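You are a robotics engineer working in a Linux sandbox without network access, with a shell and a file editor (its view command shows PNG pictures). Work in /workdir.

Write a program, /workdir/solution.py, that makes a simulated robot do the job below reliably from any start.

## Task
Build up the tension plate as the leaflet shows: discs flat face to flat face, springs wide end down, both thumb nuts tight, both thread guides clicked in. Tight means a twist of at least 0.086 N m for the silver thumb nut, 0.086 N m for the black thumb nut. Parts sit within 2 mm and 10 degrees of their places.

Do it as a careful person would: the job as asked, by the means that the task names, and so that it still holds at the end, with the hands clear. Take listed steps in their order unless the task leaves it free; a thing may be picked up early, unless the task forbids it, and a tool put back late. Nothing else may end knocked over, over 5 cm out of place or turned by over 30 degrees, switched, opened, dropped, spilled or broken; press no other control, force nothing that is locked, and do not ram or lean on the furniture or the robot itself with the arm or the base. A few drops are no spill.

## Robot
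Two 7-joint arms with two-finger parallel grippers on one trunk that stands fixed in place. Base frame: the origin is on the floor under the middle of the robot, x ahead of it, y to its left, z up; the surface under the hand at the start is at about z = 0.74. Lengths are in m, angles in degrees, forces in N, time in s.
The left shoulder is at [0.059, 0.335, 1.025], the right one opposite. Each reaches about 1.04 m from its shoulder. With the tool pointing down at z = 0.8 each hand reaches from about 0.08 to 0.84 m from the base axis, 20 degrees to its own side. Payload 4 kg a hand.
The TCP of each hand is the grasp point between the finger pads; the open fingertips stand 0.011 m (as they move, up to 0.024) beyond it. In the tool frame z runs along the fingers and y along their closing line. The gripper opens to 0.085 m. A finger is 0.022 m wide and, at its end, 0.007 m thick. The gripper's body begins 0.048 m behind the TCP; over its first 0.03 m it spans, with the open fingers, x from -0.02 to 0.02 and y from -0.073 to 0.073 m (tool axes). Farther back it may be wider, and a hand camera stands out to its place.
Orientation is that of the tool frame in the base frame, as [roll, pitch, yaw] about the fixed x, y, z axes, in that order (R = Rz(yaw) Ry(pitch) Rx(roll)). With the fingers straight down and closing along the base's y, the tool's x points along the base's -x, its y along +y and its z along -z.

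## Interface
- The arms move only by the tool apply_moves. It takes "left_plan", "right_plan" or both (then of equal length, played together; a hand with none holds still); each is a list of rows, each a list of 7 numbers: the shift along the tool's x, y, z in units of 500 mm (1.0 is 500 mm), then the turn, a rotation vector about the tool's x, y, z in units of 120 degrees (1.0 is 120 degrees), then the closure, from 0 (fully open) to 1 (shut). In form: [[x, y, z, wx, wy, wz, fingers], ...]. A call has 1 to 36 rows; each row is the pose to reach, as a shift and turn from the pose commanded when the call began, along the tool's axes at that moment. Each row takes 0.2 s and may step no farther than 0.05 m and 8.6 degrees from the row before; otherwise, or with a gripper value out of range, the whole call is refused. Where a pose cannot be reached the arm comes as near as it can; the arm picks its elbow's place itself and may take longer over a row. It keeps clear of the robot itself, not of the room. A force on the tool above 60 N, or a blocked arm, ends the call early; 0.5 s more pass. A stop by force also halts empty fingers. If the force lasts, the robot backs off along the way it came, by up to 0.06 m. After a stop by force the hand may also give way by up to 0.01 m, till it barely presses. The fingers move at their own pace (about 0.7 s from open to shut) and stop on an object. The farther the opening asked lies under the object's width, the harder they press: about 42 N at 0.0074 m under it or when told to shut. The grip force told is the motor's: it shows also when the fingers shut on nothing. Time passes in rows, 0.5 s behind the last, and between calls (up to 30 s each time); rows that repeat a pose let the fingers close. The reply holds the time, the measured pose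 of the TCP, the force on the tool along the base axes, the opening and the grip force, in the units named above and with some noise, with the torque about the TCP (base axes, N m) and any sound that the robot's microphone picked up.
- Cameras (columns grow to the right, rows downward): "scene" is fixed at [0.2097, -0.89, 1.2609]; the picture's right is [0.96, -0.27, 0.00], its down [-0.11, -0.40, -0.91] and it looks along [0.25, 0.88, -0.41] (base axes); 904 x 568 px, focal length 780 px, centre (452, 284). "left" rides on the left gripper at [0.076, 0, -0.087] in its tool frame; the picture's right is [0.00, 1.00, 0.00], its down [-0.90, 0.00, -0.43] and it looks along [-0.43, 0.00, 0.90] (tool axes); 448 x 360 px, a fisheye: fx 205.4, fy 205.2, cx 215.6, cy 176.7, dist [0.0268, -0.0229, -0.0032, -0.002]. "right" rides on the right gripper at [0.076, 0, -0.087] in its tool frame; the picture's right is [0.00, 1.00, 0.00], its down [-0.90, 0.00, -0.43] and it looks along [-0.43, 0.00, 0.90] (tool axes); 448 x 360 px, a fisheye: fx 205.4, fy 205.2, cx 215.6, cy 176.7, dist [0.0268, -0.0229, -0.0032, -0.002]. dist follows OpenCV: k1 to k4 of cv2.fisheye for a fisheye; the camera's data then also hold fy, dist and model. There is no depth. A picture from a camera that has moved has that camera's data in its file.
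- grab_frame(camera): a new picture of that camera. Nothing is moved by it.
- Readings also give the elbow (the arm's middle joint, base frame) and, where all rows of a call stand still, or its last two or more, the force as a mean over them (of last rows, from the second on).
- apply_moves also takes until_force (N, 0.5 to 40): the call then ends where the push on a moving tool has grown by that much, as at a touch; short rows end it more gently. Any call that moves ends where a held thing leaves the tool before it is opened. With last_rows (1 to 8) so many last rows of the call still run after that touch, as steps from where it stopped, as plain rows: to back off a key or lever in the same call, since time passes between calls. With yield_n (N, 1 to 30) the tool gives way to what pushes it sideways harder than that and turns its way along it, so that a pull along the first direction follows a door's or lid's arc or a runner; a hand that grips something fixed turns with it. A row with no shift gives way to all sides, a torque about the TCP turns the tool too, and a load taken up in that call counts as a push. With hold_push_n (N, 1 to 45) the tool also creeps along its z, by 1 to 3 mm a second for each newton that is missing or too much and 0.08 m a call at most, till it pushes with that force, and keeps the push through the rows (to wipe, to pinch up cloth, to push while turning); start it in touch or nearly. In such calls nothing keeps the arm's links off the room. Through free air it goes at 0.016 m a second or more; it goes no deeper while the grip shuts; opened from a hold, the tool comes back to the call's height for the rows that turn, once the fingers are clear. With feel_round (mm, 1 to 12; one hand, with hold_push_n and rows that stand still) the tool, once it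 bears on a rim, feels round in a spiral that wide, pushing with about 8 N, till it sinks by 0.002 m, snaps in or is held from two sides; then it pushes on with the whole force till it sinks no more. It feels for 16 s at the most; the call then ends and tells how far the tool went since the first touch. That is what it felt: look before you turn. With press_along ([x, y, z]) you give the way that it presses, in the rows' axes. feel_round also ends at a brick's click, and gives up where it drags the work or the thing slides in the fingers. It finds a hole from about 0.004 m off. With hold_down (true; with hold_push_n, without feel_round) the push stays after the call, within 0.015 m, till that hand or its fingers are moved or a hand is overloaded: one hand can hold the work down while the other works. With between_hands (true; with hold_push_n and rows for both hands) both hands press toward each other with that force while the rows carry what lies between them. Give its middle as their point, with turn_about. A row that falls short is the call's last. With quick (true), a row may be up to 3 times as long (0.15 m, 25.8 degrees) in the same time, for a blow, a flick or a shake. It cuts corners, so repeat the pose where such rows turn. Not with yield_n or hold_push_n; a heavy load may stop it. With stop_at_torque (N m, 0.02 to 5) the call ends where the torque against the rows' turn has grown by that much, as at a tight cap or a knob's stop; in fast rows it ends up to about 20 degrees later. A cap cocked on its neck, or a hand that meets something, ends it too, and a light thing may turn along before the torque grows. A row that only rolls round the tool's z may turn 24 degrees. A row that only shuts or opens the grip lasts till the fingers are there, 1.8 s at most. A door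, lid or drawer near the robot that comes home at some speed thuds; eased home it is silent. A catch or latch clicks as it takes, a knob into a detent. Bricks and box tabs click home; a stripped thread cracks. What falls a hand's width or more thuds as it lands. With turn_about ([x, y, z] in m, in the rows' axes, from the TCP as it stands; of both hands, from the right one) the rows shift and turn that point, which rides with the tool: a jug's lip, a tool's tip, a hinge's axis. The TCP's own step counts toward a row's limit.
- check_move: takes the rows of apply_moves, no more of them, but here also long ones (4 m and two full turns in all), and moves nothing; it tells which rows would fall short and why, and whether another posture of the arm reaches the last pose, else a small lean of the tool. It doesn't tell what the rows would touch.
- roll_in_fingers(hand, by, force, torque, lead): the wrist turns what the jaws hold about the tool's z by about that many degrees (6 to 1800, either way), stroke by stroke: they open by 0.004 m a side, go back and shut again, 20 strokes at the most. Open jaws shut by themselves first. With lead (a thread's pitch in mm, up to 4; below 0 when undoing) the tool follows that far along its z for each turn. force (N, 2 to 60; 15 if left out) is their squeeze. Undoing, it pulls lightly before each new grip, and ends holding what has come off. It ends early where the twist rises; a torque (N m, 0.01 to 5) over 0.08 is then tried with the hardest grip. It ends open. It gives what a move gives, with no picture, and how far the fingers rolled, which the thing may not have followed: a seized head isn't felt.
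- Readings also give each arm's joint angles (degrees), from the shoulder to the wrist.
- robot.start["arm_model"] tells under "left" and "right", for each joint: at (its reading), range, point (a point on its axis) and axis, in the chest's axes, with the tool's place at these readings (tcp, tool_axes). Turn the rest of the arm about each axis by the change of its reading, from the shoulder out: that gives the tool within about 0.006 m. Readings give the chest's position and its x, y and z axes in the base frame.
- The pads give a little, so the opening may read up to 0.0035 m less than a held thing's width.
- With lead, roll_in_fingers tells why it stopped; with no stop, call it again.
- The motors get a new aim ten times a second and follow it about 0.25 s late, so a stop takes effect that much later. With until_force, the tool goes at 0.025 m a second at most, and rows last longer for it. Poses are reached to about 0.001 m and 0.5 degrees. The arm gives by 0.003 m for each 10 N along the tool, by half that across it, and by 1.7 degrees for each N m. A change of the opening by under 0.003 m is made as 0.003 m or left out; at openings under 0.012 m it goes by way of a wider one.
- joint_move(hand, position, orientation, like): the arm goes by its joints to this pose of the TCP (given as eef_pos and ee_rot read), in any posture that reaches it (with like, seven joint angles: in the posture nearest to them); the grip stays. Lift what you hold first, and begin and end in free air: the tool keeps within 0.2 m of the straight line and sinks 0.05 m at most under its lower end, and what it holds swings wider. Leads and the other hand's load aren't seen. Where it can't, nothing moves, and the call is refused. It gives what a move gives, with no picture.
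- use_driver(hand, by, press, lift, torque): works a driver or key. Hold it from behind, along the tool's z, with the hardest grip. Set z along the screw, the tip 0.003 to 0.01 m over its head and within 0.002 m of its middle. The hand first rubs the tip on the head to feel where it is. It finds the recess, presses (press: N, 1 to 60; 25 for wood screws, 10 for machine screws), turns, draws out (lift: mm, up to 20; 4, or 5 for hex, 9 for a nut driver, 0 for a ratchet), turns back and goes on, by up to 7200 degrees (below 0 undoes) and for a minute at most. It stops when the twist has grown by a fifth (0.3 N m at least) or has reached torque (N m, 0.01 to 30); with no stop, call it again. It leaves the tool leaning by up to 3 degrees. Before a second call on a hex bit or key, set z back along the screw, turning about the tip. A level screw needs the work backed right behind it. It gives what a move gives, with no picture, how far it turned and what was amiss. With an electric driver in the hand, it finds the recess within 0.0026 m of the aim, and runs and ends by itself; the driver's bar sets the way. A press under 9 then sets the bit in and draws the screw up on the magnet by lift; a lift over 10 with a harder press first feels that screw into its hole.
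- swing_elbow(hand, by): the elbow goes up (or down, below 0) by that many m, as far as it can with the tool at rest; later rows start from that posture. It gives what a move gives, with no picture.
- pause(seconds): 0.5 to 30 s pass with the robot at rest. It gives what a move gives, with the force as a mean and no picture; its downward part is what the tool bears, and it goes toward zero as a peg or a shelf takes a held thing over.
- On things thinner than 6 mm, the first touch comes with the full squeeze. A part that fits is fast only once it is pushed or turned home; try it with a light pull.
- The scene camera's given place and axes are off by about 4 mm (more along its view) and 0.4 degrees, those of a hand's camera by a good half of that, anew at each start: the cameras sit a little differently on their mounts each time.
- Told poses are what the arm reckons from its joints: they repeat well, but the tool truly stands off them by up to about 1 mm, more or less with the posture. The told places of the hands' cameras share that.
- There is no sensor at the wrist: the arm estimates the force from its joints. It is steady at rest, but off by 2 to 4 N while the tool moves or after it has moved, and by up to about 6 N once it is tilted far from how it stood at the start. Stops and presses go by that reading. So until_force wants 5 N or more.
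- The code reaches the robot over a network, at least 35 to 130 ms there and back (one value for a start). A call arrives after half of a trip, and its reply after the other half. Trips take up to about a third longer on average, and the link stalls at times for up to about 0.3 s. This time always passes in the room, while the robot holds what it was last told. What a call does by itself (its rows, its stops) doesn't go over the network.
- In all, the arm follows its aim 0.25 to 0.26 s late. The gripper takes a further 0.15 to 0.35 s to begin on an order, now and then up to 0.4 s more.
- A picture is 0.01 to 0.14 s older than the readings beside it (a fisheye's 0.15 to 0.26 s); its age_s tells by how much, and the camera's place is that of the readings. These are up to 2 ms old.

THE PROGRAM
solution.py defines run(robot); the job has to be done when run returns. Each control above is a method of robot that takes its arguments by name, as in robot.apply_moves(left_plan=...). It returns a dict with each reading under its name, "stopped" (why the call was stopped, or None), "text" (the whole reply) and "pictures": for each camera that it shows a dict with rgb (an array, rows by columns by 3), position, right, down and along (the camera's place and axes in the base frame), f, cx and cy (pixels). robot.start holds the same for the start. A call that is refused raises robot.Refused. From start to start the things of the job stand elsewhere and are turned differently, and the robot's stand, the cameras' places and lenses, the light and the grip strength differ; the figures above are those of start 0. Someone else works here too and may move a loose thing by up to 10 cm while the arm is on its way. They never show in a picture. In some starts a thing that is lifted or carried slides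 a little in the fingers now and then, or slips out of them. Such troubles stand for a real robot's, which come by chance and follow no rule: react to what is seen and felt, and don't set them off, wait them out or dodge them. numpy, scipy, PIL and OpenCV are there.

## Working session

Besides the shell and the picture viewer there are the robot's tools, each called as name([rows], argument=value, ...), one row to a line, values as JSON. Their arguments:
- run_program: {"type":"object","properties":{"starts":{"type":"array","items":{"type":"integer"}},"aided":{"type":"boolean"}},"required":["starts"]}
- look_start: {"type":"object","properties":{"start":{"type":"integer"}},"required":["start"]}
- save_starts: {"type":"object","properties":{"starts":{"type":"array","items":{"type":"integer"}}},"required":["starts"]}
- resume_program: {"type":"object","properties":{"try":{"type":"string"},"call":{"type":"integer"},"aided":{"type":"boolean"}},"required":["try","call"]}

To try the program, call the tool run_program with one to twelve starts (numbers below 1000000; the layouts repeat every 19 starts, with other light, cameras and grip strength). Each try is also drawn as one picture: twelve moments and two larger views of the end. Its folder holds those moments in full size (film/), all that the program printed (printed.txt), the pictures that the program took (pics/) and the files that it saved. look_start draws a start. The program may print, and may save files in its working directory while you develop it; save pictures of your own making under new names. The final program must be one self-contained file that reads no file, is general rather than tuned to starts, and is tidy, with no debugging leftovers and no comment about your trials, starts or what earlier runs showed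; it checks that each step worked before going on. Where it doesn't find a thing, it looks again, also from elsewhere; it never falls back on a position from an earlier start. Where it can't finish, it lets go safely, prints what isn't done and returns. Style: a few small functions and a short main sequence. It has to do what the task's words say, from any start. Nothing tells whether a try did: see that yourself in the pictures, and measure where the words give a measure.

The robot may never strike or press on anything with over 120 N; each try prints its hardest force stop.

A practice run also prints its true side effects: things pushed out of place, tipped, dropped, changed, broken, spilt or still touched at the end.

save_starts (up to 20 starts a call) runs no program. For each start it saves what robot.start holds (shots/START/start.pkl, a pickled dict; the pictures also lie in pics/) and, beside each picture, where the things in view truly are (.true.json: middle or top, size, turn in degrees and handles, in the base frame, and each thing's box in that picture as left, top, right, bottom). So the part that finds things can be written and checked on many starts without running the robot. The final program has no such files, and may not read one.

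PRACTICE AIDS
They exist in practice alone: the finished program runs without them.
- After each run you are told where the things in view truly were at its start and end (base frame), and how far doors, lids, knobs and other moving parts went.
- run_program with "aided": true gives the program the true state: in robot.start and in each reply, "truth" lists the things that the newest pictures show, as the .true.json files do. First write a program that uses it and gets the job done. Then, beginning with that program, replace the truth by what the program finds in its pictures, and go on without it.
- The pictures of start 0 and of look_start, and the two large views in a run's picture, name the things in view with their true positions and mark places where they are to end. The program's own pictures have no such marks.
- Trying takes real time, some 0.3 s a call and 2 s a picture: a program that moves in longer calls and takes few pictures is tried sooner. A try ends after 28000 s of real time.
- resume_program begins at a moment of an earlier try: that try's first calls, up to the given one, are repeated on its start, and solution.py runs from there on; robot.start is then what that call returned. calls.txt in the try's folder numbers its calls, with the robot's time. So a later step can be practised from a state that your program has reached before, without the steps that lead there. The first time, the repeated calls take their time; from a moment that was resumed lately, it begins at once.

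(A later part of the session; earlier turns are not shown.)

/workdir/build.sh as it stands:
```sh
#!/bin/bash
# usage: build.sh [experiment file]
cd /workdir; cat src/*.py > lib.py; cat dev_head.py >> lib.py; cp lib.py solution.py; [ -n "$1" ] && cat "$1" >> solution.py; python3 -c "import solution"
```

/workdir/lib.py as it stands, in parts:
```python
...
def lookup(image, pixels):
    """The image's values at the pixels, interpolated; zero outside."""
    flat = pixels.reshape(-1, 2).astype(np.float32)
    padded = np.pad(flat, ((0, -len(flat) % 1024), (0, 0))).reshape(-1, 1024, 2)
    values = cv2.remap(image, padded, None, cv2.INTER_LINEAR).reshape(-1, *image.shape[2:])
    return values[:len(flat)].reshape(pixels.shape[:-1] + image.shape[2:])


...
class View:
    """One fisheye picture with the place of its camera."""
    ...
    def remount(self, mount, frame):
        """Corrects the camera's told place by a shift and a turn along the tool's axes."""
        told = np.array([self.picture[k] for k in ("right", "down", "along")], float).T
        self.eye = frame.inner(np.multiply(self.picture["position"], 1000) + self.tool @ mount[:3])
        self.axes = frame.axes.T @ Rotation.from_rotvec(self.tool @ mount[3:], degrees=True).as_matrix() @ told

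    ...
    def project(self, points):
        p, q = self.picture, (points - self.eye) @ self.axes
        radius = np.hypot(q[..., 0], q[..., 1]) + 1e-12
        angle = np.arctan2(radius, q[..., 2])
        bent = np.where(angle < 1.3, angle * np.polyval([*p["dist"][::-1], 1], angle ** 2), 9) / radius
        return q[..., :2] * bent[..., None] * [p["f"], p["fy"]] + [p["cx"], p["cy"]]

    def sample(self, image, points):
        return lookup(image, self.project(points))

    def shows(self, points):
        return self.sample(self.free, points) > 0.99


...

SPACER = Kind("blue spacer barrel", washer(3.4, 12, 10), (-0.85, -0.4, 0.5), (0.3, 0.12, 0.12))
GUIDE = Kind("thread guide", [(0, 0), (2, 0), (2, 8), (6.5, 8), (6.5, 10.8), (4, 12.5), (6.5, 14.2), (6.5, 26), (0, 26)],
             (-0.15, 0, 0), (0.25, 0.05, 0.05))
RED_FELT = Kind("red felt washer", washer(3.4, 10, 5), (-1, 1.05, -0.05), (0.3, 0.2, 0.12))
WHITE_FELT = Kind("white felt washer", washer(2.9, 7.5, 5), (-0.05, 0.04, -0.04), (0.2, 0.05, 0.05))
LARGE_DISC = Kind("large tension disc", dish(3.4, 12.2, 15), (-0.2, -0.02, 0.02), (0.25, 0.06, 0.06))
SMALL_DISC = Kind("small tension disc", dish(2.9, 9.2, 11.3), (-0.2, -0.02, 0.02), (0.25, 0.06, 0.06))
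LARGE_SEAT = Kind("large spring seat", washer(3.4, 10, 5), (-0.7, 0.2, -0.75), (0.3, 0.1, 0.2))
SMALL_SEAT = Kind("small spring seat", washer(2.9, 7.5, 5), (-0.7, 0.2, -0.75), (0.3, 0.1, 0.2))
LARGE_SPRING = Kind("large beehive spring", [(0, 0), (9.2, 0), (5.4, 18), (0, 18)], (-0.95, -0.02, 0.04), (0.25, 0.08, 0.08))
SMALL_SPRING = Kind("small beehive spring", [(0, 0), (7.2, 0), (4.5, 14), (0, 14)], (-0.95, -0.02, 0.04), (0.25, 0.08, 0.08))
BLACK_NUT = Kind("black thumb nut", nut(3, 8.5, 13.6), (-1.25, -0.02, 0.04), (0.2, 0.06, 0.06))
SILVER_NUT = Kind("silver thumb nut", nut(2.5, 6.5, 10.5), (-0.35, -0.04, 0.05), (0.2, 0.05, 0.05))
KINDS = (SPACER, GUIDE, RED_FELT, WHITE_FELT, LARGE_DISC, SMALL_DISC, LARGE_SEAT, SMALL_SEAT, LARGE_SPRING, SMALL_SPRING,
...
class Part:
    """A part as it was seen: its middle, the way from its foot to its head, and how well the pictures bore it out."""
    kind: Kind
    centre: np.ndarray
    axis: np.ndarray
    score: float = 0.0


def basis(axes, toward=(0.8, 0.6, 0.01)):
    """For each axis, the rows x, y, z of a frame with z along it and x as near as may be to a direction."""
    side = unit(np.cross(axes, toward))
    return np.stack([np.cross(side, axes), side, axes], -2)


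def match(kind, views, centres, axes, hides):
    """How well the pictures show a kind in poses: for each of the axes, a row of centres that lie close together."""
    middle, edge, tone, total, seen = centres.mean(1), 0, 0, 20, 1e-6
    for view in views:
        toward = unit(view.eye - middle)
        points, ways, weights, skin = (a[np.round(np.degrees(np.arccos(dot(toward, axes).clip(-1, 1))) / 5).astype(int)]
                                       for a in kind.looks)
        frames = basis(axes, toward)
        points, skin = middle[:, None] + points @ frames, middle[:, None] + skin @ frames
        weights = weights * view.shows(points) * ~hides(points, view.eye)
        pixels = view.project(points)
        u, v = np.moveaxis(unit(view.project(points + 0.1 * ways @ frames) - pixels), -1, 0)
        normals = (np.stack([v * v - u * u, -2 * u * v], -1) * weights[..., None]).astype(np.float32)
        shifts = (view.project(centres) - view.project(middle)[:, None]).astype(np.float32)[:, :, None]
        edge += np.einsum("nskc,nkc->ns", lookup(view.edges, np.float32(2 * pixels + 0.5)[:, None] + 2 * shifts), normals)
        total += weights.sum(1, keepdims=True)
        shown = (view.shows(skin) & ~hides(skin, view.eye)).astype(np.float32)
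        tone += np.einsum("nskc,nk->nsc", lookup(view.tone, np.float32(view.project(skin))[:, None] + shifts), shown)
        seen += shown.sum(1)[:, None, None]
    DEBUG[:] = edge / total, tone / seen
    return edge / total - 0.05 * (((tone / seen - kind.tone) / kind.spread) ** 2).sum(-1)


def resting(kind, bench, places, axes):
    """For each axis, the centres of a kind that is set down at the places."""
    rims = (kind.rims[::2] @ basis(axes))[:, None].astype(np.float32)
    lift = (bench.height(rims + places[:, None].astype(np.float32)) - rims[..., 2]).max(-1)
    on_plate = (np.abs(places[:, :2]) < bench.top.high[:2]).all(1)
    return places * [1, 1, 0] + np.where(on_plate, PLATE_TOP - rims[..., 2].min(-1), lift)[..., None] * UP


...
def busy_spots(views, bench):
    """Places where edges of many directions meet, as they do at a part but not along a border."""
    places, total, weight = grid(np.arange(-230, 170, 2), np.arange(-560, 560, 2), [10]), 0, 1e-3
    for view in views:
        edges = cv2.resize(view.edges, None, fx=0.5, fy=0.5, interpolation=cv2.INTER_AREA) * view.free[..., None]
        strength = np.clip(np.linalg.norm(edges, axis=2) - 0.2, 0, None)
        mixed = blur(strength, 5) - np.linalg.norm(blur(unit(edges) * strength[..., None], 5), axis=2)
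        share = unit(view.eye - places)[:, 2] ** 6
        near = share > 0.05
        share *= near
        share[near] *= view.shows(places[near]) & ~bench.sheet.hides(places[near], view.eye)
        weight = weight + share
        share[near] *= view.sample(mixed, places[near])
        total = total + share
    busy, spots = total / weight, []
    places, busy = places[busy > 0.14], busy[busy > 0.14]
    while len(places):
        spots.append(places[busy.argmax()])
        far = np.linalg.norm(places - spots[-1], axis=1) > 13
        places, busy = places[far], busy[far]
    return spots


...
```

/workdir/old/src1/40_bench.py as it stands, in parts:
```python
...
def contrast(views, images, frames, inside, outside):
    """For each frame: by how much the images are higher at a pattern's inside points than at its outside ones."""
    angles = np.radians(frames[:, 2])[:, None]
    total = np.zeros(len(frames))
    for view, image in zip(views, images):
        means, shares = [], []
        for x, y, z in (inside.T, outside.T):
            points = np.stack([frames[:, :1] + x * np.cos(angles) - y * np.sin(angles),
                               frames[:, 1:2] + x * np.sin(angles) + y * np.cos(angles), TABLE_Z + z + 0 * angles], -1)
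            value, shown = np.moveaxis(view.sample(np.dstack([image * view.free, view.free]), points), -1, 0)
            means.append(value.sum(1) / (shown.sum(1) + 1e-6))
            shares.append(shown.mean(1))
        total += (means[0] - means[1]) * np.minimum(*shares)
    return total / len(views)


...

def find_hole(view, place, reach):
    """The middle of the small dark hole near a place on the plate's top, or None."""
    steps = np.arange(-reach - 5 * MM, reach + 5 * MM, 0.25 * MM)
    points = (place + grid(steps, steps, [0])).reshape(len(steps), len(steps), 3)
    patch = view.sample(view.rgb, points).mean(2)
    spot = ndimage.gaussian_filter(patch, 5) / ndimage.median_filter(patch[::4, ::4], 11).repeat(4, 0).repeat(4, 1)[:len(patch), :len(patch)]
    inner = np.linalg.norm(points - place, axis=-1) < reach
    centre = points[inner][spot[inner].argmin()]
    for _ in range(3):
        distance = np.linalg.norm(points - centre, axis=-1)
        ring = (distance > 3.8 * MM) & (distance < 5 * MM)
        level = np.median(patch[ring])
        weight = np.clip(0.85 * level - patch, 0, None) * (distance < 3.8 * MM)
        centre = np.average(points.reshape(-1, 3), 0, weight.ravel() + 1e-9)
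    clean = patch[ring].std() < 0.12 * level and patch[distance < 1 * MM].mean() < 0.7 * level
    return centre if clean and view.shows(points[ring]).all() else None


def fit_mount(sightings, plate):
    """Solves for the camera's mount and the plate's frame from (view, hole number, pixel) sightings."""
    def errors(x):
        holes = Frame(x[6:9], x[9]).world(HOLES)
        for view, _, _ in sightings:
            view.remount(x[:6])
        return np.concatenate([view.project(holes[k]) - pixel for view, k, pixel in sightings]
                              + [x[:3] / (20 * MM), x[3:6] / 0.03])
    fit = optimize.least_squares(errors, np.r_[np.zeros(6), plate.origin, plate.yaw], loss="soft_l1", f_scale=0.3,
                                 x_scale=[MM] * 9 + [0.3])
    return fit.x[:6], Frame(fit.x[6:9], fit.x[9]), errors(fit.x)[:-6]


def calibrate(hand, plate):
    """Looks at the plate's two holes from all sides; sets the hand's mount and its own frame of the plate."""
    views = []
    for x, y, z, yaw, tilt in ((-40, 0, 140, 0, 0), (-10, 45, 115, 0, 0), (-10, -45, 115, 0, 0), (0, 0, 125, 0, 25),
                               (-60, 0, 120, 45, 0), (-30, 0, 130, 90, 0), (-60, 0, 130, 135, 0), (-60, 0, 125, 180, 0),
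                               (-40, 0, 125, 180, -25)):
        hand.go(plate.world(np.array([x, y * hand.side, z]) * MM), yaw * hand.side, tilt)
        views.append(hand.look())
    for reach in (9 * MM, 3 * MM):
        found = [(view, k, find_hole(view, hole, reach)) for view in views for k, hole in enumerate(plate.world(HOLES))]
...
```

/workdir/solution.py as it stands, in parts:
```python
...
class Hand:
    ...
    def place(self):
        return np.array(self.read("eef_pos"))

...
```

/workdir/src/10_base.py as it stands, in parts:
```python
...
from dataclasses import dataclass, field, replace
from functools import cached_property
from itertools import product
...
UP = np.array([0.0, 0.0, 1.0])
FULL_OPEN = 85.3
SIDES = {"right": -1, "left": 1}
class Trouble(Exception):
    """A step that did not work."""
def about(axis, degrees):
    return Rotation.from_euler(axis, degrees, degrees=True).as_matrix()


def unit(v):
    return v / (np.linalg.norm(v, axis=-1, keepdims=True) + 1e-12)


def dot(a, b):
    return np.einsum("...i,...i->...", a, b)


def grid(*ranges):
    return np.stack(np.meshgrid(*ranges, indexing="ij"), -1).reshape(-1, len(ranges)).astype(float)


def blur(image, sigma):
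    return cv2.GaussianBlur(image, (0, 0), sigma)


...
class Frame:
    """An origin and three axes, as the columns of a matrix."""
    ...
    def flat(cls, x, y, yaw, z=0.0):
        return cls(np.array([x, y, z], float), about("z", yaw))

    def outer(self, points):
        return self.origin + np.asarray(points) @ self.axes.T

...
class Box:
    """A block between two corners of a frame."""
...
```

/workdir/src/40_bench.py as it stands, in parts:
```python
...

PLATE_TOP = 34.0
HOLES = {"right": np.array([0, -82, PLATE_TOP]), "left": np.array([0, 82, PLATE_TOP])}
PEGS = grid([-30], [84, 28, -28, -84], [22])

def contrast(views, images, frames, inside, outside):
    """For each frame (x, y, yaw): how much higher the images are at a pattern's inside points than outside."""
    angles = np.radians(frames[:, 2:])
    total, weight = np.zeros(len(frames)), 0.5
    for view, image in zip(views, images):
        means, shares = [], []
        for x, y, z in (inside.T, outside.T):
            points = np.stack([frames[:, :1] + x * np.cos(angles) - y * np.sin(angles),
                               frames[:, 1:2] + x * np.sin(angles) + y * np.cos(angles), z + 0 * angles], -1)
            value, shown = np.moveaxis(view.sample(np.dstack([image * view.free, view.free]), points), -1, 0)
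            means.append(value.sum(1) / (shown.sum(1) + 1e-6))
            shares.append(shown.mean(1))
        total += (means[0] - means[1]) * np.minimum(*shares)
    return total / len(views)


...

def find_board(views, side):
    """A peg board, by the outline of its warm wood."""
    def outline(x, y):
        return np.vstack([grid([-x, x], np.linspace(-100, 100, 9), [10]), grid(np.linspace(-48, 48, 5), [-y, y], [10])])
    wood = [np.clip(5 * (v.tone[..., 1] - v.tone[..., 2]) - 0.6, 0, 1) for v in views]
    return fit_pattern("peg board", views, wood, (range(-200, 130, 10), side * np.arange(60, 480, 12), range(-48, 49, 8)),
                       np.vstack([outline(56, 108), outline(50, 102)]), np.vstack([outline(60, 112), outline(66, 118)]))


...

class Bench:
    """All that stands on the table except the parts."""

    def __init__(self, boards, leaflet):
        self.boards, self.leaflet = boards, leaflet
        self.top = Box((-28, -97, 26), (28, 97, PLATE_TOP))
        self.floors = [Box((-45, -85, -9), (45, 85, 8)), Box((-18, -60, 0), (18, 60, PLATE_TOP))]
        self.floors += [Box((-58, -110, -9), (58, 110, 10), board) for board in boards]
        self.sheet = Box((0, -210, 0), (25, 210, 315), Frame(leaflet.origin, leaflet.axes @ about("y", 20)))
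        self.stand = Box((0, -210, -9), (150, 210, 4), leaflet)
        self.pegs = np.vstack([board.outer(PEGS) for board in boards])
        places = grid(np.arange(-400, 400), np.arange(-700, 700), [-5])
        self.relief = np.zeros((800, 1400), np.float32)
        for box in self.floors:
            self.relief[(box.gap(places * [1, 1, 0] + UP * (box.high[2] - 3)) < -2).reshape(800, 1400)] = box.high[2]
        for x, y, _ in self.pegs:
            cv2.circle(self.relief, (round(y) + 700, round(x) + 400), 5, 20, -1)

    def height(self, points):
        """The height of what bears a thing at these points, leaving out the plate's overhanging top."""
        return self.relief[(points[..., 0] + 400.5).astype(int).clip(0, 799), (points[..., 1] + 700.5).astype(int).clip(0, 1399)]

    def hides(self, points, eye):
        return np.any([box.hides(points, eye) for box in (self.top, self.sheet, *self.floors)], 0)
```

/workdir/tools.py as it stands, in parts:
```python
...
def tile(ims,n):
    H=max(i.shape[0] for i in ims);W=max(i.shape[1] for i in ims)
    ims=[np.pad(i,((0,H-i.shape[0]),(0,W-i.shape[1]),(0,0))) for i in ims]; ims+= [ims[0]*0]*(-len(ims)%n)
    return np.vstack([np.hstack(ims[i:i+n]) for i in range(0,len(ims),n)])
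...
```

```bash
cd /workdir
cat > src/30_hand.py <<'E'
# ---------------------------------------------------------------- the hands

CRUISE = 140


@dataclass
class Pose:
    """Where the TCP is. The fingers point down with the camera toward the robot, then tilt away from it, then yaw."""
    place: np.ndarray
    yaw: float
    tilt: float = 0.0

    @property
    def frame(self):
        return Frame(self.place, about("z", self.yaw) @ about("y", -self.tilt) @ np.diag([-1.0, 1.0, -1.0]))

    def moved(self, shift):
        return replace(self, place=self.place + shift)

    def toward(self, other, share):
        return Pose(*(a + share * (b - a) for a, b in zip(vars(self).values(), vars(other).values())))


def line(start, end, step):
    """The poses of a straight move, no more than a step or 8 degrees apart."""
    count = int(max(np.linalg.norm(end.place - start.place) / step, np.hypot(end.yaw - start.yaw, end.tilt - start.tilt) / 8)) + 1
    return [start.toward(end, (k + 1) / count) for k in range(count)]


def detour(start, end):
    """The corners of a way that goes up, across well in front of the leaflet, and down."""
    def raised(pose):
        return pose.moved(UP * max(CRUISE - pose.place[2], 0))

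    def drawn_back(pose):
        return Pose(np.minimum(raised(pose).place, [0, np.inf, np.inf]), pose.yaw)
    return [raised(start), drawn_back(start), drawn_back(end), raised(end), end]


def fingertip(opening):
    """How far the fingertips stand beyond the TCP."""
    return np.sqrt(57.15 ** 2 - (opening / 2 - 5.7) ** 2) - 32.7


class Hand:
    """One arm with its gripper and camera, moved by poses in the plate's frame as this arm reckons it."""

    def __init__(self, robot, name):
        self.robot, self.name, self.side = robot, name, SIDES[name]
        self.reply, self.opening, self.held = robot.start, FULL_OPEN, None
        self.mount, self.plate = np.zeros(6), Frame.flat(500, 0, 0, 740)
        self.take_up()

    def read(self, key):
        return self.reply[f"{self.name}_{key}"]

    @property
    def tool(self):
        return Frame(self.plate.inner(np.multiply(self.read("eef_pos"), 1000)),
                     self.plate.axes.T @ about("xyz", self.read("ee_rot")))

    @property
    def width(self):
        return 1000 * self.read("width")

    def take_up(self):
        """Starts over from the measured pose where the commanded one is no longer known."""
        self.aim, self.settled = self.tool, 0
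        near, closing = self.side * (135 - self.read("joint angles")[6]), self.aim.axes[:, 1]
        yaw = near + (np.degrees(np.arctan2(-closing[0], closing[1])) - near + 180) % 360 - 180
        forward = about("z", -yaw) @ self.aim.axes[:, 2]
        self.pose = Pose(self.aim.origin, yaw, np.degrees(np.arctan2(forward[0], -forward[2])))

    def call(self, control, **arguments):
        self.reply = getattr(self.robot, control)(hand=self.name, **arguments)
        self.take_up()
        return self.reply

    def plan(self, poses):
        closure = float(np.clip(1 - self.opening / FULL_OPEN, 0, 1))
        turns = Rotation.from_matrix([self.aim.axes.T @ pose.frame.axes for pose in poses]).as_rotvec(degrees=True)
        return {f"{self.name}_plan": [[*(self.aim.inner(pose.place) / 500), *(turn / 120), closure]
                                      for pose, turn in zip(poses, turns)]}

    def play(self, poses, **options):
        """Runs the poses as one call and tells whether the last was reached."""
        self.reply = self.robot.apply_moves(**self.plan(poses), **options)
        goal, tool = poses[-1].frame, self.tool
        miss, twist = tool.origin - goal.origin, Rotation.from_matrix(tool.axes @ goal.axes.T).as_rotvec(degrees=True)
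        if self.reply["stopped"] or np.linalg.norm(miss) > 3 or np.linalg.norm(twist) > 1.5:
            self.take_up()
            return False
        self.settled += 1
        share = 1 / min(self.settled + 1, 6)
        self.aim = Frame(goal.origin + share * miss, Rotation.from_rotvec(share * twist, degrees=True).as_matrix() @ goal.axes)
        self.pose = poses[-1]
        return True

    def follow(self, corners, step=40, **options):
        """Moves from corner to corner, coming to rest at each; tells whether the last was reached."""
        poses, start = [self.pose], self.pose
        for corner in corners:
            if np.linalg.norm(corner.place - start.place) + abs(corner.yaw - start.yaw) + abs(corner.tilt - start.tilt) > 0.01:
                poses += line(start, corner, step) + [corner]
            start = corner
        poses.append(start)
        return all(self.play(poses[k:k + 20] + poses[k:k + 20][-1:], **options) for k in range(0, len(poses), 20))

    def go(self, *corners, step=40):
        if not self.follow(corners, step):
            raise Trouble(f"the {self.name} hand did not get there ({self.reply['stopped'] or 'out of reach'})")

    def lower(self, pose, force=9):
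        """Moves gently and tells whether it got there without meeting that force."""
        return self.follow([pose], 4, until_force=force)

    def reaches(self, corners):
        poses = [p for a, b in zip([self.pose] + corners, corners) for p in (a.toward(b, 0.34), a.toward(b, 0.67), b)]
        return "every row is in reach" in self.robot.check_move(**self.plan(poses))["text"]

    def fingers(self, opening):
        self.opening = opening
        self.play([self.pose] * 3)

    def look(self):
        picture = self.robot.grab_frame(camera=self.name)["pictures"][self.name]
        return View(picture, about("xyz", self.read("ee_rot")), self.mount, self.plate)

    def rest_pose(self, out):
        return Pose(self.plate.inner([320, out * self.side, 1000]), 20.0 * self.side)

    def set_posture(self, out):
        """Brings the arm by its joints into its working posture, elbow up, this far out to its side."""
        frame = self.rest_pose(out).frame
        angles = Rotation.from_matrix(self.plate.axes @ frame.axes).as_euler("xyz", degrees=True)
        self.call("joint_move", position=list(self.plate.outer(frame.origin) / 1000), orientation=list(angles),
                  like=[-20, 10, -30, 105, 10, 70, 130])

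    def park(self):
        if np.linalg.norm(self.pose.place - self.rest_pose(400).place) > 5:
            self.follow(detour(self.pose, self.rest_pose(400)))
            self.set_posture(400)


E
python3 - <<'E'
s=open('/workdir/src/40_bench.py').read()
a=s.index('def find_board'); b=s.index('class Bench')
cal='''def find_hole(view, place, reach):
    """The middle of the small dark hole near a place on the plate's top, or None."""
    steps = np.arange(-reach - 5, reach + 5, 0.25)
    points = (place + grid(steps, steps, [0])).reshape(len(steps), len(steps), 3)
    patch = view.sample(view.rgb, points).mean(2)
    around = cv2.resize(ndimage.median_filter(patch[::4, ::4], 11), patch.shape)
    inner = np.linalg.norm(points - place, axis=-1) < reach
    centre = points[inner][(blur(patch, 5) / (around + 1))[inner].argmin()]
    for _ in range(3):
        distance = np.linalg.norm(points - centre, axis=-1)
        rim = (distance > 3.8) & (distance < 5)
        level = np.median(patch[rim])
        weight = np.clip(0.85 * level - patch, 0, None) * (distance < 3.8) + 1e-9 * (distance < 1)
        centre = np.average(points.reshape(-1, 3), 0, weight.ravel())
    clean = patch[rim].std() < 0.12 * level and patch[distance < 1].mean() < 0.7 * level
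    return centre if clean and view.shows(points[rim]).all() else None


def fit_mount(hand, views, reach, table=None):
    """Sets the camera's mount and the hand's frame of the plate so that all views agree on the plate's two holes."""
    found = [(view, hole, find_hole(view, hole, reach)) for view in views for hole in HOLES.values()]
    found = [(view, hole, view.project(centre)) for view, hole, centre in found if centre is not None]
    if len(found) < 6:
        raise Trouble("the plate's holes were not seen well enough")

    def errors(x):
        hand.mount, hand.plate = x[:6], Frame.flat(*x[6:])
        for view in views:
            view.remount(hand.mount, hand.plate)
        return np.concatenate([view.project(hole) - pixel for view, hole, pixel in found]
                              + [x[:3] / 20, x[3:6] / 2, [2 * (x[9] - (table or x[9]))]])
    start = np.r_[hand.mount, hand.plate.origin[:2], 0, hand.plate.origin[2]]
    e = errors(optimize.least_squares(errors, start, loss="soft_l1", f_scale=0.3).x)
    LOG("calib", hand.name, len(found), hand.mount, hand.plate.origin, hand.plate.axes[1, 0] * 57.3, e[:-7].std())
    hand.take_up()


def calibrate(hand):
    """Looks at the plate from all sides and touches its top, to learn where it is for this arm; gives the views."""
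    views = []
    for x, y, z, yaw, tilt in ((-40, 0, 140, 0, 0), (-10, 45, 115, 0, 0), (-10, -45, 115, 0, 0), (0, 0, 125, 0, 25),
                               (-60, 0, 120, 45, 0), (-60, 0, 130, 135, 0), (-60, 0, 125, 180, 0), (-40, 0, 125, 180, -25),
                               (-30, 0, 130, 90, 0)):
        hand.follow([Pose(np.array([x, y * hand.side, z], float), yaw * hand.side, tilt)])
        views.append(hand.look())
    fit_mount(hand, views, 9)
    touch = Pose(UP * (PLATE_TOP + fingertip(0)), 90 * hand.side)
    hand.opening = 0
    hand.go(touch.moved(UP * 70), touch.moved(UP * 8))
    hand.lower(touch.moved(UP * -8))
    table = hand.plate.origin[2] + hand.tool.origin[2] - touch.place[2]
    hand.go(touch.moved(UP * 80))
    hand.fingers(FULL_OPEN)
    fit_mount(hand, views, 3, table if abs(table - hand.plate.origin[2]) < 3 else None)
    return views


'''
bench='''class Bench:
    """The things on the table that a hand has to keep clear of."""

    def __init__(self, boards, leaflet):
        self.parts = []
        self.top = Box((-28, -97, 26), (28, 97, PLATE_TOP))
        self.floors = [Box((-45, -85, -9), (45, 85, 8)), Box((-18, -60, -9), (18, 60, PLATE_TOP))]
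        self.floors += [Box((-58, -110, -9), (58, 110, 10), board) for board in boards]
        self.leaflet = Box((0, -213, -99), (200, 213, 320), Frame(leaflet.origin, leaflet.axes @ about("y", 20)))
        self.pegs = np.vstack([board.outer(PEGS) for board in boards])
        self.pillars = [(0, y, 16, 93) for y in (-33, 33)] + [(0, y, 8, 53) for y in (-82, 82)]
        self.pillars += [(x, y, 7, 26) for x, y, _ in [*self.pegs, *(board.outer([30, -28, 0]) for board in boards)]]
        self.relief = np.zeros((800, 1400), np.float32)
        for box in self.floors:
            inside = box.gap(grid(range(-400, 400), range(-700, 700), [box.high[2] - 3])) < -2
            self.relief[inside.reshape(self.relief.shape)] = box.high[2]
        for x, y, _ in self.pegs:
            cv2.circle(self.relief, (round(y) + 700, round(x) + 400), 5, 20, -1)

    def height(self, points):
        """The height of what bears a thing at these points, leaving out the plate's overhanging top."""
        return self.relief[(points[..., 0] + 400.5).astype(int).clip(0, 799), (points[..., 1] + 700.5).astype(int).clip(0, 1399)]

    def hides(self, points, eye):
        return np.any([box.hides(points, eye) for box in (self.top, self.leaflet, *self.floors)], 0)

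    def gap(self, points, but=None):
        """How far each point is from the nearest thing, leaving out what stands at one place."""
        pillars = np.array(self.pillars + [part.pillar for part in self.parts])
        if but is not None:
            pillars = pillars[np.linalg.norm(pillars[:, :2] - but[:2], axis=1) > 9]
        aside = np.linalg.norm(points[:, None, :2] - pillars[:, :2], axis=2) - pillars[:, 2]
        return np.min([points[:, 2], WALL - points[:, 0], np.maximum(aside, points[:, 2:] - pillars[:, 3]).min(1),
                       *(box.gap(points) for box in (self.top, self.leaflet, *self.floors))], 0)


'''
s=s[:a]+cal+s[a:b]+bench
s=s.replace('PLATE_TOP = 34.0\n','PLATE_TOP = 34.0\nWALL = 210\n').replace("    total, weight = np.zeros(len(frames)), 0.5\n","    total = np.zeros(len(frames))\n")
open('/workdir/src/40_bench.py','w').write(s)
E
cat > src/50_parts.py <<'E'
# ---------------------------------------------------------------- the parts and how they look

def ring(radius, height):
    angles = np.linspace(0, 2 * np.pi, max(8, round(2.5 * radius)), endpoint=False)
    return np.column_stack([radius * np.cos(angles), radius * np.sin(angles), np.full(len(angles), height)])


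class Kind:
    """A round part, by the corners (radius, height) of its section and its tone against the table with a tolerance.

    The pads take it at the height of its waist, with their tips at best this deep beyond it.
    """

    def __init__(self, name, section, tone, spread, waist, depth):
        self.name, self.tone, self.spread, self.depth = name, tone, spread, depth
        self.width, self.height = np.max(section, 0) * [2, 1]
        self.corners, self.waist = np.array(section) - [0, self.height / 2], waist - self.height / 2
        self.two_ended = set(map(tuple, self.corners)) != set(map(tuple, self.corners * [1, -1]))
        self.sides = np.roll(self.corners, -1, 0) - self.corners
        before = np.roll(self.sides, 1, 0)
        sharp = before[:, 0] * self.sides[:, 1] > before[:, 1] * self.sides[:, 0]
        self.rims = np.vstack([ring(*corner) for corner in self.corners[sharp] if corner[0]])
        self.body = cv2.erode(cv2.fillPoly(np.zeros((400, 200), np.uint8), [np.int32(self.corners * 10 + [0, 200])], 1), None)

    def holds(self, points):
        return lookup(self.body, np.stack([np.hypot(points[..., 0], points[..., 1]) * 10, points[..., 2] * 10 + 200], -1)) > 0

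    def outline(self, toward):
        """As seen from a direction in its xz plane: points on its edges, their directions, and how well each shows."""
        points, ways = [self.rims], [unit(np.cross(UP, self.rims))]
        for start, side in zip(self.corners, self.sides):
            cosine, count = side[0] * toward[2] / (side[1] * toward[0] + 1e-9), int(abs(side[1]) / 2.5)
            for sign in (-1, 1) if count and start[0] and abs(cosine) < 1 else ():
                spokes = np.array([[cosine, sign * np.sqrt(1 - cosine ** 2), 0], UP])
                points.append((start + (np.arange(count)[:, None] + 0.5) / count * side) @ spokes)
                ways.append(np.tile(unit(side @ spokes), (count, 1)))
        points, ways = np.vstack(points), np.vstack(ways)
        hidden = self.holds(points[:, None] + np.arange(0.5, 30, 0.5)[:, None] * toward).any(1)
        return points, ways, ~hidden * np.linalg.norm(np.cross(ways, toward), axis=1)

    def skin(self, view):
        """Points spread over the face that it shows along a frame's z."""
        across = np.linspace(-0.5, 0.5, 13) * max(self.width, self.height)
        rays = (grid(across, across, np.arange(20, -20, -0.25)) @ view.T).reshape(169, -1, 3)
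        inside = self.holds(rays)
        hits = rays[np.arange(169), inside.argmax(1)][inside.any(1)]
        return 0.85 * hits[np.linspace(0, len(hits) - 1, 16).astype(int)]

    @cached_property
    def looks(self):
        """Tables of its outline and skin for every fifth degree between its axis and the line of sight."""
        views = [about("y", angle + 0.01) for angle in range(0, 181, 5)]
        outlines = [self.outline(view @ UP) for view in views]
        keep = min(max((weights > 0).sum() for *_, weights in outlines), min(len(weights) for *_, weights in outlines))
        rows = [[a[np.argsort(-outline[2])[:keep]] for a in outline] + [self.skin(view)] for outline, view in zip(outlines, views)]
        return [np.array(column, np.float32) for column in zip(*rows)]


def washer(bore, radius, height):
    return [(bore, 0), (radius, 0), (radius, height), (bore, height)]


def dish(bore, flat, radius):
    return [(bore, 0), (flat, 0), (radius, 3.6), (flat - 0.5, 1.4), (bore, 1.4)]


def cone(foot, head, height):
    return [(0, 0), (foot, 0), (head, height), (0, height)]


def nut(bore, boss, radius):
    return [(bore, 0), (boss, 0), (boss, 3), (radius, 3), (radius, 17), (bore, 17)]


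BLUE, RED = ((-0.85, -0.4, 0.5), (0.3, 0.12, 0.12)), ((-1, 1.05, -0.05), (0.3, 0.2, 0.12))
WHITE, BRASS = ((-0.15, 0.01, -0.01), (0.25, 0.05, 0.05)), ((-0.7, 0.2, -0.75), (0.3, 0.1, 0.2))
STEEL, WIRE = ((-0.25, -0.03, 0.03), (0.25, 0.06, 0.06)), ((-0.95, -0.02, 0.04), (0.25, 0.08, 0.08))
BLACK = (-1.25, -0.02, 0.04), (0.25, 0.06, 0.06)

SPACER = Kind("blue spacer barrel", washer(3.4, 12, 10), *BLUE, 5, 3.5)
GUIDE = Kind("thread guide", [(0, 0), (2, 0), (2, 8), (6.5, 8), (6.5, 10.8), (4, 12.5), (6.5, 14.2), (6.5, 26), (0, 26)],
             *WHITE, 20, 5)
RED_FELT = Kind("red felt washer", washer(3.4, 10, 5), *RED, 2.5, 4.5)
WHITE_FELT = Kind("white felt washer", washer(2.9, 7.5, 5), *WHITE, 2.5, 4.5)
LARGE_DISC = Kind("large tension disc", dish(3.4, 12.2, 15), *STEEL, 3.6, 4.5)
SMALL_DISC = Kind("small tension disc", dish(2.9, 9.2, 11.3), *STEEL, 3.6, 4.5)
LARGE_SEAT = Kind("large spring seat", washer(3.4, 10, 5), *BRASS, 2.5, 4.5)
SMALL_SEAT = Kind("small spring seat", washer(2.9, 7.5, 5), *BRASS, 2.5, 4.5)
LARGE_SPRING = Kind("large beehive spring", cone(9.2, 5.4, 18), *WIRE, 4, 3)
SMALL_SPRING = Kind("small beehive spring", cone(7.2, 4.5, 14), *WIRE, 4, 3)
BLACK_NUT = Kind("black thumb nut", nut(3, 8.5, 13.6), *BLACK, 10, 7)
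SILVER_NUT = Kind("silver thumb nut", nut(2.5, 6.5, 10.5), *STEEL, 10, 7)


@dataclass(eq=False)
class Part:
    """A part as it was seen: its middle, the way from its foot to its head, and how well the pictures bore it out."""
    kind: Kind
    centre: np.ndarray
    axis: np.ndarray
    score: float = 0.0

    @property
    def rims(self):
        return self.centre + self.kind.rims @ basis(self.axis)

    @property
    def pillar(self):
        return (*self.centre[:2], np.linalg.norm((self.rims - self.centre)[:, :2], axis=1).max() + 1, self.rims[:, 2].max())

    def near(self, other, distance):
        return np.linalg.norm(self.centre - other.centre) < distance

    def into(self, frame):
        return replace(self, centre=frame.inner(self.centre), axis=self.axis @ frame.axes)

    def out_of(self, frame):
        return replace(self, centre=frame.outer(self.centre), axis=frame.axes @ self.axis)


def basis(axes, toward=(0.8, 0.6, 0.01)):
    """For each axis, the rows x, y, z of a frame with z along it and x as near as may be to a direction."""
    side = unit(np.cross(axes, toward))
    return np.stack([np.cross(side, axes), side, axes], -2)


def match(kind, views, bench, centres, axes, tone_weight=0.04):
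    """How well the pictures show a kind in poses: for each of the axes, a row of centres that lie close together."""
    middle, edge, tone, total, seen = centres.mean(1), 0, 0, 20, 1e-6
    for view in views:
        toward = unit(view.eye - middle)
        row = np.round(np.degrees(np.arccos(dot(toward, axes).clip(-1, 1))) / 5).astype(int)
        points, ways, weights, skin = (table[row] for table in kind.looks)
        frames = basis(axes, toward)
        points, skin = middle[:, None] + points @ frames, middle[:, None] + skin @ frames
        shown = weights * view.shows(points) * ~bench.hides(points, view.eye)
        pixels = view.project(points)
        u, v = np.moveaxis(unit(view.project(points + 0.1 * ways @ frames) - pixels), -1, 0)
        normals = np.float32(np.stack([v * v - u * u, -2 * u * v], -1) * shown[..., None])
        shifts = np.float32(view.project(centres) - view.project(middle)[:, None])[:, :, None]
        edge += np.einsum("nskc,nkc->ns", lookup(view.edges, np.float32(2 * pixels + 0.5)[:, None] + 2 * shifts), normals)
        total += (0.7 * shown + 0.3 * weights).sum(1, keepdims=True)
        shown = np.float32(view.shows(skin) & ~bench.hides(skin, view.eye))
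        tone += np.einsum("nskc,nk->nsc", lookup(view.tone, np.float32(view.project(skin))[:, None] + shifts), shown)
        seen += shown.sum(1)[:, None, None]
    DEBUG[:] = edge / total, tone / seen
    return edge / total - tone_weight * (((tone / seen - kind.tone) / kind.spread) ** 2).sum(-1)


def best_pose(kind, scores, centres, axes):
    n, s = np.unravel_index(scores.argmax(), scores.shape)
    part = Part(kind, centres[n, s], axes[n], scores[n, s])
    part.edge, part.tone = DEBUG[0][n, s], DEBUG[1][n, s]
    return part


def resting(kind, bench, places, axes):
    """For each axis, the centres of a kind that is set down at the places."""
    rims = np.float32(kind.rims[::2] @ basis(axes))[:, None]
    lift = (bench.height(rims + np.float32(places)[:, None]) - rims[..., 2]).max(-1)
    on_plate = (np.abs(places[:, :2]) < bench.top.high[:2]).all(1)
    return places * [1, 1, 0] + np.where(on_plate, PLATE_TOP - rims[..., 2].min(-1), lift)[..., None] * UP


def directions(tilts, step):
    return np.array([about("z", yaw) @ about("y", tilt) @ UP for tilt in tilts
                     for yaw in np.linspace(0, 360, max(1, round(360 / step * np.sin(np.radians(tilt)))), endpoint=False)])


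def refine(part, views, bench, turns, rounds):
    """The best pose near a part's; its axis may turn in none, one or both of heading and tilt."""
    for level in range(rounds):
        spin = np.array([UP, unit(np.cross(UP, part.axis))])
        steps = grid(*[(-1, 0, 1) if k < turns else (0,) for k in range(2)]) * 7 / 1.5 ** level
        axes = Rotation.from_rotvec(steps @ spin, degrees=True).apply(part.axis)
        centres = resting(part.kind, bench, part.centre + grid(range(-2, 3), range(-2, 3), [0]) * 0.7 / 1.8 ** level, axes)
        part = best_pose(part.kind, match(part.kind, views, bench, centres, axes), centres, axes)
    return part


def fit_part(kind, views, bench, near, reach, axes, turns, rounds, seeds=1):
    """The best pose of a kind at rest near a place, refined from the most promising of the axes."""
    shifts = grid(*[np.arange(-(reach // 1.5), reach // 1.5 + 1) * 1.5] * 2, [0])
    centres = resting(kind, bench, near + shifts[np.linalg.norm(shifts, axis=1) <= reach], axes)
    scores = match(kind, views, bench, centres, axes)
    starts = [Part(kind, centres[n, scores[n].argmax()], axes[n], scores[n].max()) for n in np.argsort(-scores.max(1))[:seeds]]
    return max((refine(part, views, bench, turns, rounds) for part in starts), key=lambda part: part.score)


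def fit_usual(kind, views, bench, near, reach, rounds):
    """A guide on its side, anything else standing."""
    if kind is GUIDE:
        return fit_part(kind, views, bench, near, reach, directions([90], 15), 1, rounds, rounds + 1)
    return fit_part(kind, views, bench, near, reach, np.array([UP, -UP][:1 + kind.two_ended]), 0, rounds, 2)


def fit_any(kind, views, bench, near, reach):
    """As it usually lies, unless the pictures clearly show it otherwise."""
    usual = fit_usual(kind, views, bench, near, reach, 5)
    other = fit_part(kind, views, bench, near, reach, directions(range(0, 181 if kind.two_ended else 91, 18), 20), 2, 4, 6)
    usual.other = other
    return other if other.score > usual.score + 0.04 and abs(other.axis[2] - usual.axis[2]) > 0.015 else usual


def busy_spots(views, bench):
    """Places where edges of many directions meet, as they do at a part but not along a border."""
    places, total, weight = grid(np.arange(-214, WALL - 6, 2), np.arange(-580, 580, 2), [10]), 0, 1e-3
    for view in views:
        edges = cv2.resize(view.edges, None, fx=0.5, fy=0.5, interpolation=cv2.INTER_AREA) * view.free[..., None]
        strength = np.clip(np.linalg.norm(edges, axis=2) - 0.2, 0, None)
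        mixed = blur(strength, 5) - np.linalg.norm(blur(unit(edges) * strength[..., None], 5), axis=2)
        share = unit(view.eye - places)[:, 2] ** 6
        near = share > 0.05
        share[~near] = 0
        share[near] *= view.shows(places[near]) & ~bench.leaflet.hides(places[near], view.eye)
        weight = weight + share
        share[near] *= view.sample(mixed, places[near])
        total = total + share
    busy, spots = total / weight, []
    places, busy = places[busy > 0.14], busy[busy > 0.14]
    while len(places):
        spots.append(places[busy.argmax()])
        far = np.linalg.norm(places - spots[-1], axis=1) > 13
        places, busy = places[far], busy[far]
    return spots


def best_views(views, bench, place):
    clear = [view for view in views if view.shows(place) and not bench.hides(place + 4 * UP, view.eye)]
    return sorted(clear, key=lambda view: np.linalg.norm(view.eye - place))[:4]


def distinct(parts):
    """The parts, best first, without those that overlap a better one."""
    kept = []
    for part in sorted(parts, key=lambda part: -part.score):
        if not any(part.near(other, 14) for other in kept):
            kept.append(part)
    return kept


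DEBUG = [0, 0]
E
cat > src/60_grips.py <<'E'
# ---------------------------------------------------------------- room for the hand, and grips

def shell(low, high, spacing):
    """Points all over the outside of a block."""
    points = grid(*[np.linspace(a, b, int(np.ceil((b - a) / spacing)) + 1) for a, b in zip(low, high)])
    return points[(np.isclose(points, low) | np.isclose(points, high)).any(1)]


@cache
def hand_points(inner, outer):
    """Points on the hand in its tool frame, with the fingers anywhere between two openings."""
    tip, a, b = fingertip(inner), inner / 2, outer / 2
    finger = np.vstack([shell((-10, a, tip - 1), (10, b + 7, tip), 5), shell((-11, a, tip - 30), (11, b + 8.5, tip - 2), 6),
                        shell((-14, b, tip - 45), (14, b + 22, tip - 30), 12),
                        shell((-20, b, tip - 65), (20, min(b + 40, 75), tip - 45), 20),
                        shell((-20, 0, -80), (20, min(b + 56, 76), tip - 65), 20)])
    barrel = [ring(10, 0)[::2] * (4.3 if z > -250 else 6.5) + UP * z for z in range(-75, -380, -25)]
    return np.vstack([finger, finger * [1, -1, 1], *barrel, shell((-58, -22, -130), (-38, 22, -76), 20),
                      shell((40, -18, -120), (104, 18, -74), 18), shell((40, -27, -182), (90, 27, -138), 25)])


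def room(bench, pose, inner, outer, but=None):
    """The least gap between the hand in a pose and the things around it."""
    return bench.gap(pose.frame.outer(hand_points(inner, outer)), but).min()


def way_to(hand, bench, pose):
    """The corners of a way there: straight where there is room for that."""
    straight = all(room(bench, p, FULL_OPEN, FULL_OPEN) > 6 for p in line(hand.pose, pose, 12))
    return [pose] if straight and not hand.held else detour(hand.pose, pose)


def look_closely(hand, bench, place):
    """Views of a place from above and from three sides, as near as there is room for."""
    def nearest(yaw, offset):
        shifts = sorted(product(range(0, 161, 20), range(45, 200, 15)), key=lambda s: 0.8 * s[0] + s[1])
        for back, height in shifts:
            pose = Pose(place * [1, 1, 0] + about("z", yaw) @ [*offset, height] - [back, 0, 0], yaw)
            if room(bench, pose, FULL_OPEN, FULL_OPEN) > 8:
                return 0.8 * back + height, pose
    tours = [[nearest(yaw * hand.side, offset) for offset in ((76, 0), (30, 65), (30, -65), (0, 0))] for yaw in (90, 45, 135, 180)]
    views, hand.opening = [], FULL_OPEN
    for _, pose in min(tours, key=lambda tour: sum(cost for cost, _ in tour) + 0.3 * abs(tour[0][1].yaw - 90 * hand.side)):
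        hand.follow(way_to(hand, bench, pose))
        views.append(hand.look())
    return views


@dataclass
class Grip:
    """How to take a part: the pose, the width it has there, the opening to come with, and the way out and in."""
    pose: Pose
    width: float
    opening: float
    way: np.ndarray


def own_yaw(hand, yaw):
    """The same heading within the turn that this wrist can make."""
    return hand.side * ((yaw * hand.side + 20) % 360 - 20)


def way_out(bench, part, pose, width, opening):
    """A direction along which the hand has room to come in and to leave with the part, or None."""
    least = min(bench.gap(part.rims, part.centre).min(), 1) - 0.2
    slants = [(0, 0), (0.4, 0), (-0.4, 0), (0, 0.4), (0, -0.4)]
    for way in [-pose.frame.axes[:, 2]] + [unit(np.array([*slant, 1])) for slant in slants]:
        shifts = [way * 4, way * 8, way * 13, way * 25, way * 25 + UP * 25, way * 25 + UP * 70]
        if all(bench.gap(part.rims + shift, part.centre).min() > least and
               room(bench, pose.moved(shift), width, opening, part.centre) > 1 for shift in shifts):
            return way


def grips(hand, bench, part, options):
    """The grips with room for the hand, best first, from options (cost, yaw, tilt, offset and depth in the pads)."""
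    kind, reached = part.kind, {}
    for _, yaw, tilt, offset, depth, play in sorted((cost + 1.5 * (7 - play), *rest, play)
                                                    for cost, *rest in options for play in (7, 4, 2.5)):
        pose = Pose(np.zeros(3), yaw, tilt)
        ends = abs(pose.frame.axes[:, 1] @ part.axis) > 0.7
        width, waist = (kind.height, 0) if ends else (kind.width, kind.waist)
        pose.place = part.centre + waist * part.axis - pose.frame.axes @ [offset, 0, fingertip(width) - depth]
        opening = round(width + 2 * play)
        if reached.get((yaw, tilt), True) and room(bench, pose, width, opening + play, part.centre) > 0.7:
            way = way_out(bench, part, pose, width, opening + play)
            if way is not None:
                reached[yaw, tilt] = hand.reaches(detour(hand.pose, pose.moved(25 * way)) + [pose])
                if reached[yaw, tilt]:
                    yield Grip(pose, width, opening, way)


def straight_options(hand, part, offsets):
    """Ways to take a standing part from straight above."""
    depths = np.arange(part.kind.depth, 0.9, -0.7)
    return [(abs(yaw - 90) / 20 + 2 * abs(offset) + 3 * (depths[0] - depth), yaw * hand.side, 0, offset, depth)
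            for yaw, offset, depth in product(range(15, 271, 15), offsets, depths)]


def heading(axis):
    return np.degrees(np.arctan2(axis[1], axis[0]))


def guide_options(hand, part):
    """Ways to take a lying guide so that a quarter turn of the hand, camera up, stands it on its pin."""
    return [(abs(tilt - 25), own_yaw(hand, heading(part.axis) + 180), tilt, offset, depth)
            for tilt, offset, depth in ((25, 2, 2.2), (33, 4, 2.2), (42, 6, 2.5))]


def standing_tilt(part, pose, sense):
    """The tilt at which a hand that took the part in this pose would hold it the right way up."""
    x, _, z = part.axis @ pose.frame.axes * (sense if part.kind.two_ended else np.sign(part.axis[2]) or 1)
    return -np.degrees(np.arctan2(x, -z))


def any_options(hand, part, sense):
    """Ways to take a part that lies badly; better those that leave the least to do once it is set down."""
    options = []
    if abs(part.axis[2]) > 0.98:
        yaws = [(0, yaw * hand.side) for yaw in range(15, 271, 15)]
    else:
        turns = (0, 90, 180, 270) if abs(part.axis[2]) < 0.25 else (0, 180)
        yaws = [(abs(skew) + (turn % 180) / 6, own_yaw(hand, heading(part.axis) + turn + skew))
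                for turn in turns for skew in (0, -8, 8, -16, 16)]
    for (cost, yaw), tilt in product(yaws, range(-50, 41, 10)):
        if part.kind is not GUIDE:
            wanted = standing_tilt(part, Pose(np.zeros(3), yaw, tilt), sense)
            cost += 0.8 * abs(wanted - np.clip(wanted, *LAYING_TILTS)) + 0.1 * abs(wanted)
        for offset, depth in product((0, -4, 4, -7, 7), part.kind.depth * np.array([1, 0.7, 0.35])):
            options.append((cost + 0.25 * abs(tilt) + abs(yaw - 110 * hand.side) / 30 + 1.5 * abs(offset)
                            + 12 * (1 - depth / part.kind.depth), yaw, tilt, offset, depth))
    return options


LAYING_TILTS = -62, 30
E
sed -i 's/from functools import cached_property/from functools import cache, cached_property/' src/10_base.py
cat > dev_head.py <<'E'

import pickle as _pk, time as _time, traceback as _tb
np.set_printoptions(precision=2, suppress=True, linewidth=200)
_LOGF = []
def LOG(*a):
    if not _LOGF: _LOGF.append(open("log.txt", "a"))
    print(*a, file=_LOGF[0], flush=True)
TRUTH = {}
LAST = []
class Spy:
    def __init__(s, r): s.r, s.start, s.Refused, s.n = r, r.start, r.Refused, 0
    def __getattr__(s, k):
        def f(**kw):
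            s.n += 1; t = _time.time()
            r = getattr(s.r, k)(**kw)
            for th in r.get("truth", []) or []: TRUTH[th["name"], tuple(th["centre"])] = th
            if r.get("truth"): LAST[:] = r["truth"]
            h = kw.get("hand") or ("left" if "left_plan" in kw else "right" if "right_plan" in kw else None)
            o = {a: b for a, b in kw.items() if "plan" not in a and a not in ("hand", "position", "orientation", "like", "press_along")}
            if k == "grab_frame": LOG(f"#{s.n} look", kw["camera"])
            elif h and h + "_eef_pos" in r:
                known = ("time", "left_", "right_", "chest", "left joints", "right joints")
                extra = " | ".join(l for l in r["text"].split("\n") if not l.startswith(known))
                LOG(f"#{s.n} t={r['time']} {k[:5]} {h[0]} n={len(kw.get(h+'_plan',[]))}", o or "", r[h + "_eef_pos"], r[h + "_ee_rot"], "F", r[h + "_force"], "w", r[h + "_width"], r[h + "_grip_force"], "j", [round(a) for a in r[h + "_joint angles"]], extra)
            else: LOG(f"#{s.n}", k, o, r["text"][:300].replace("\n", " | "))
            return r
        return f
def DUMP(name, obj): _pk.dump(obj, open(name + ".pkl", "wb"))
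def RAW(views): return [(v.picture, v.tool, v.eye, v.axes) for v in views]
E
./build.sh
```

```text
(no output)
```

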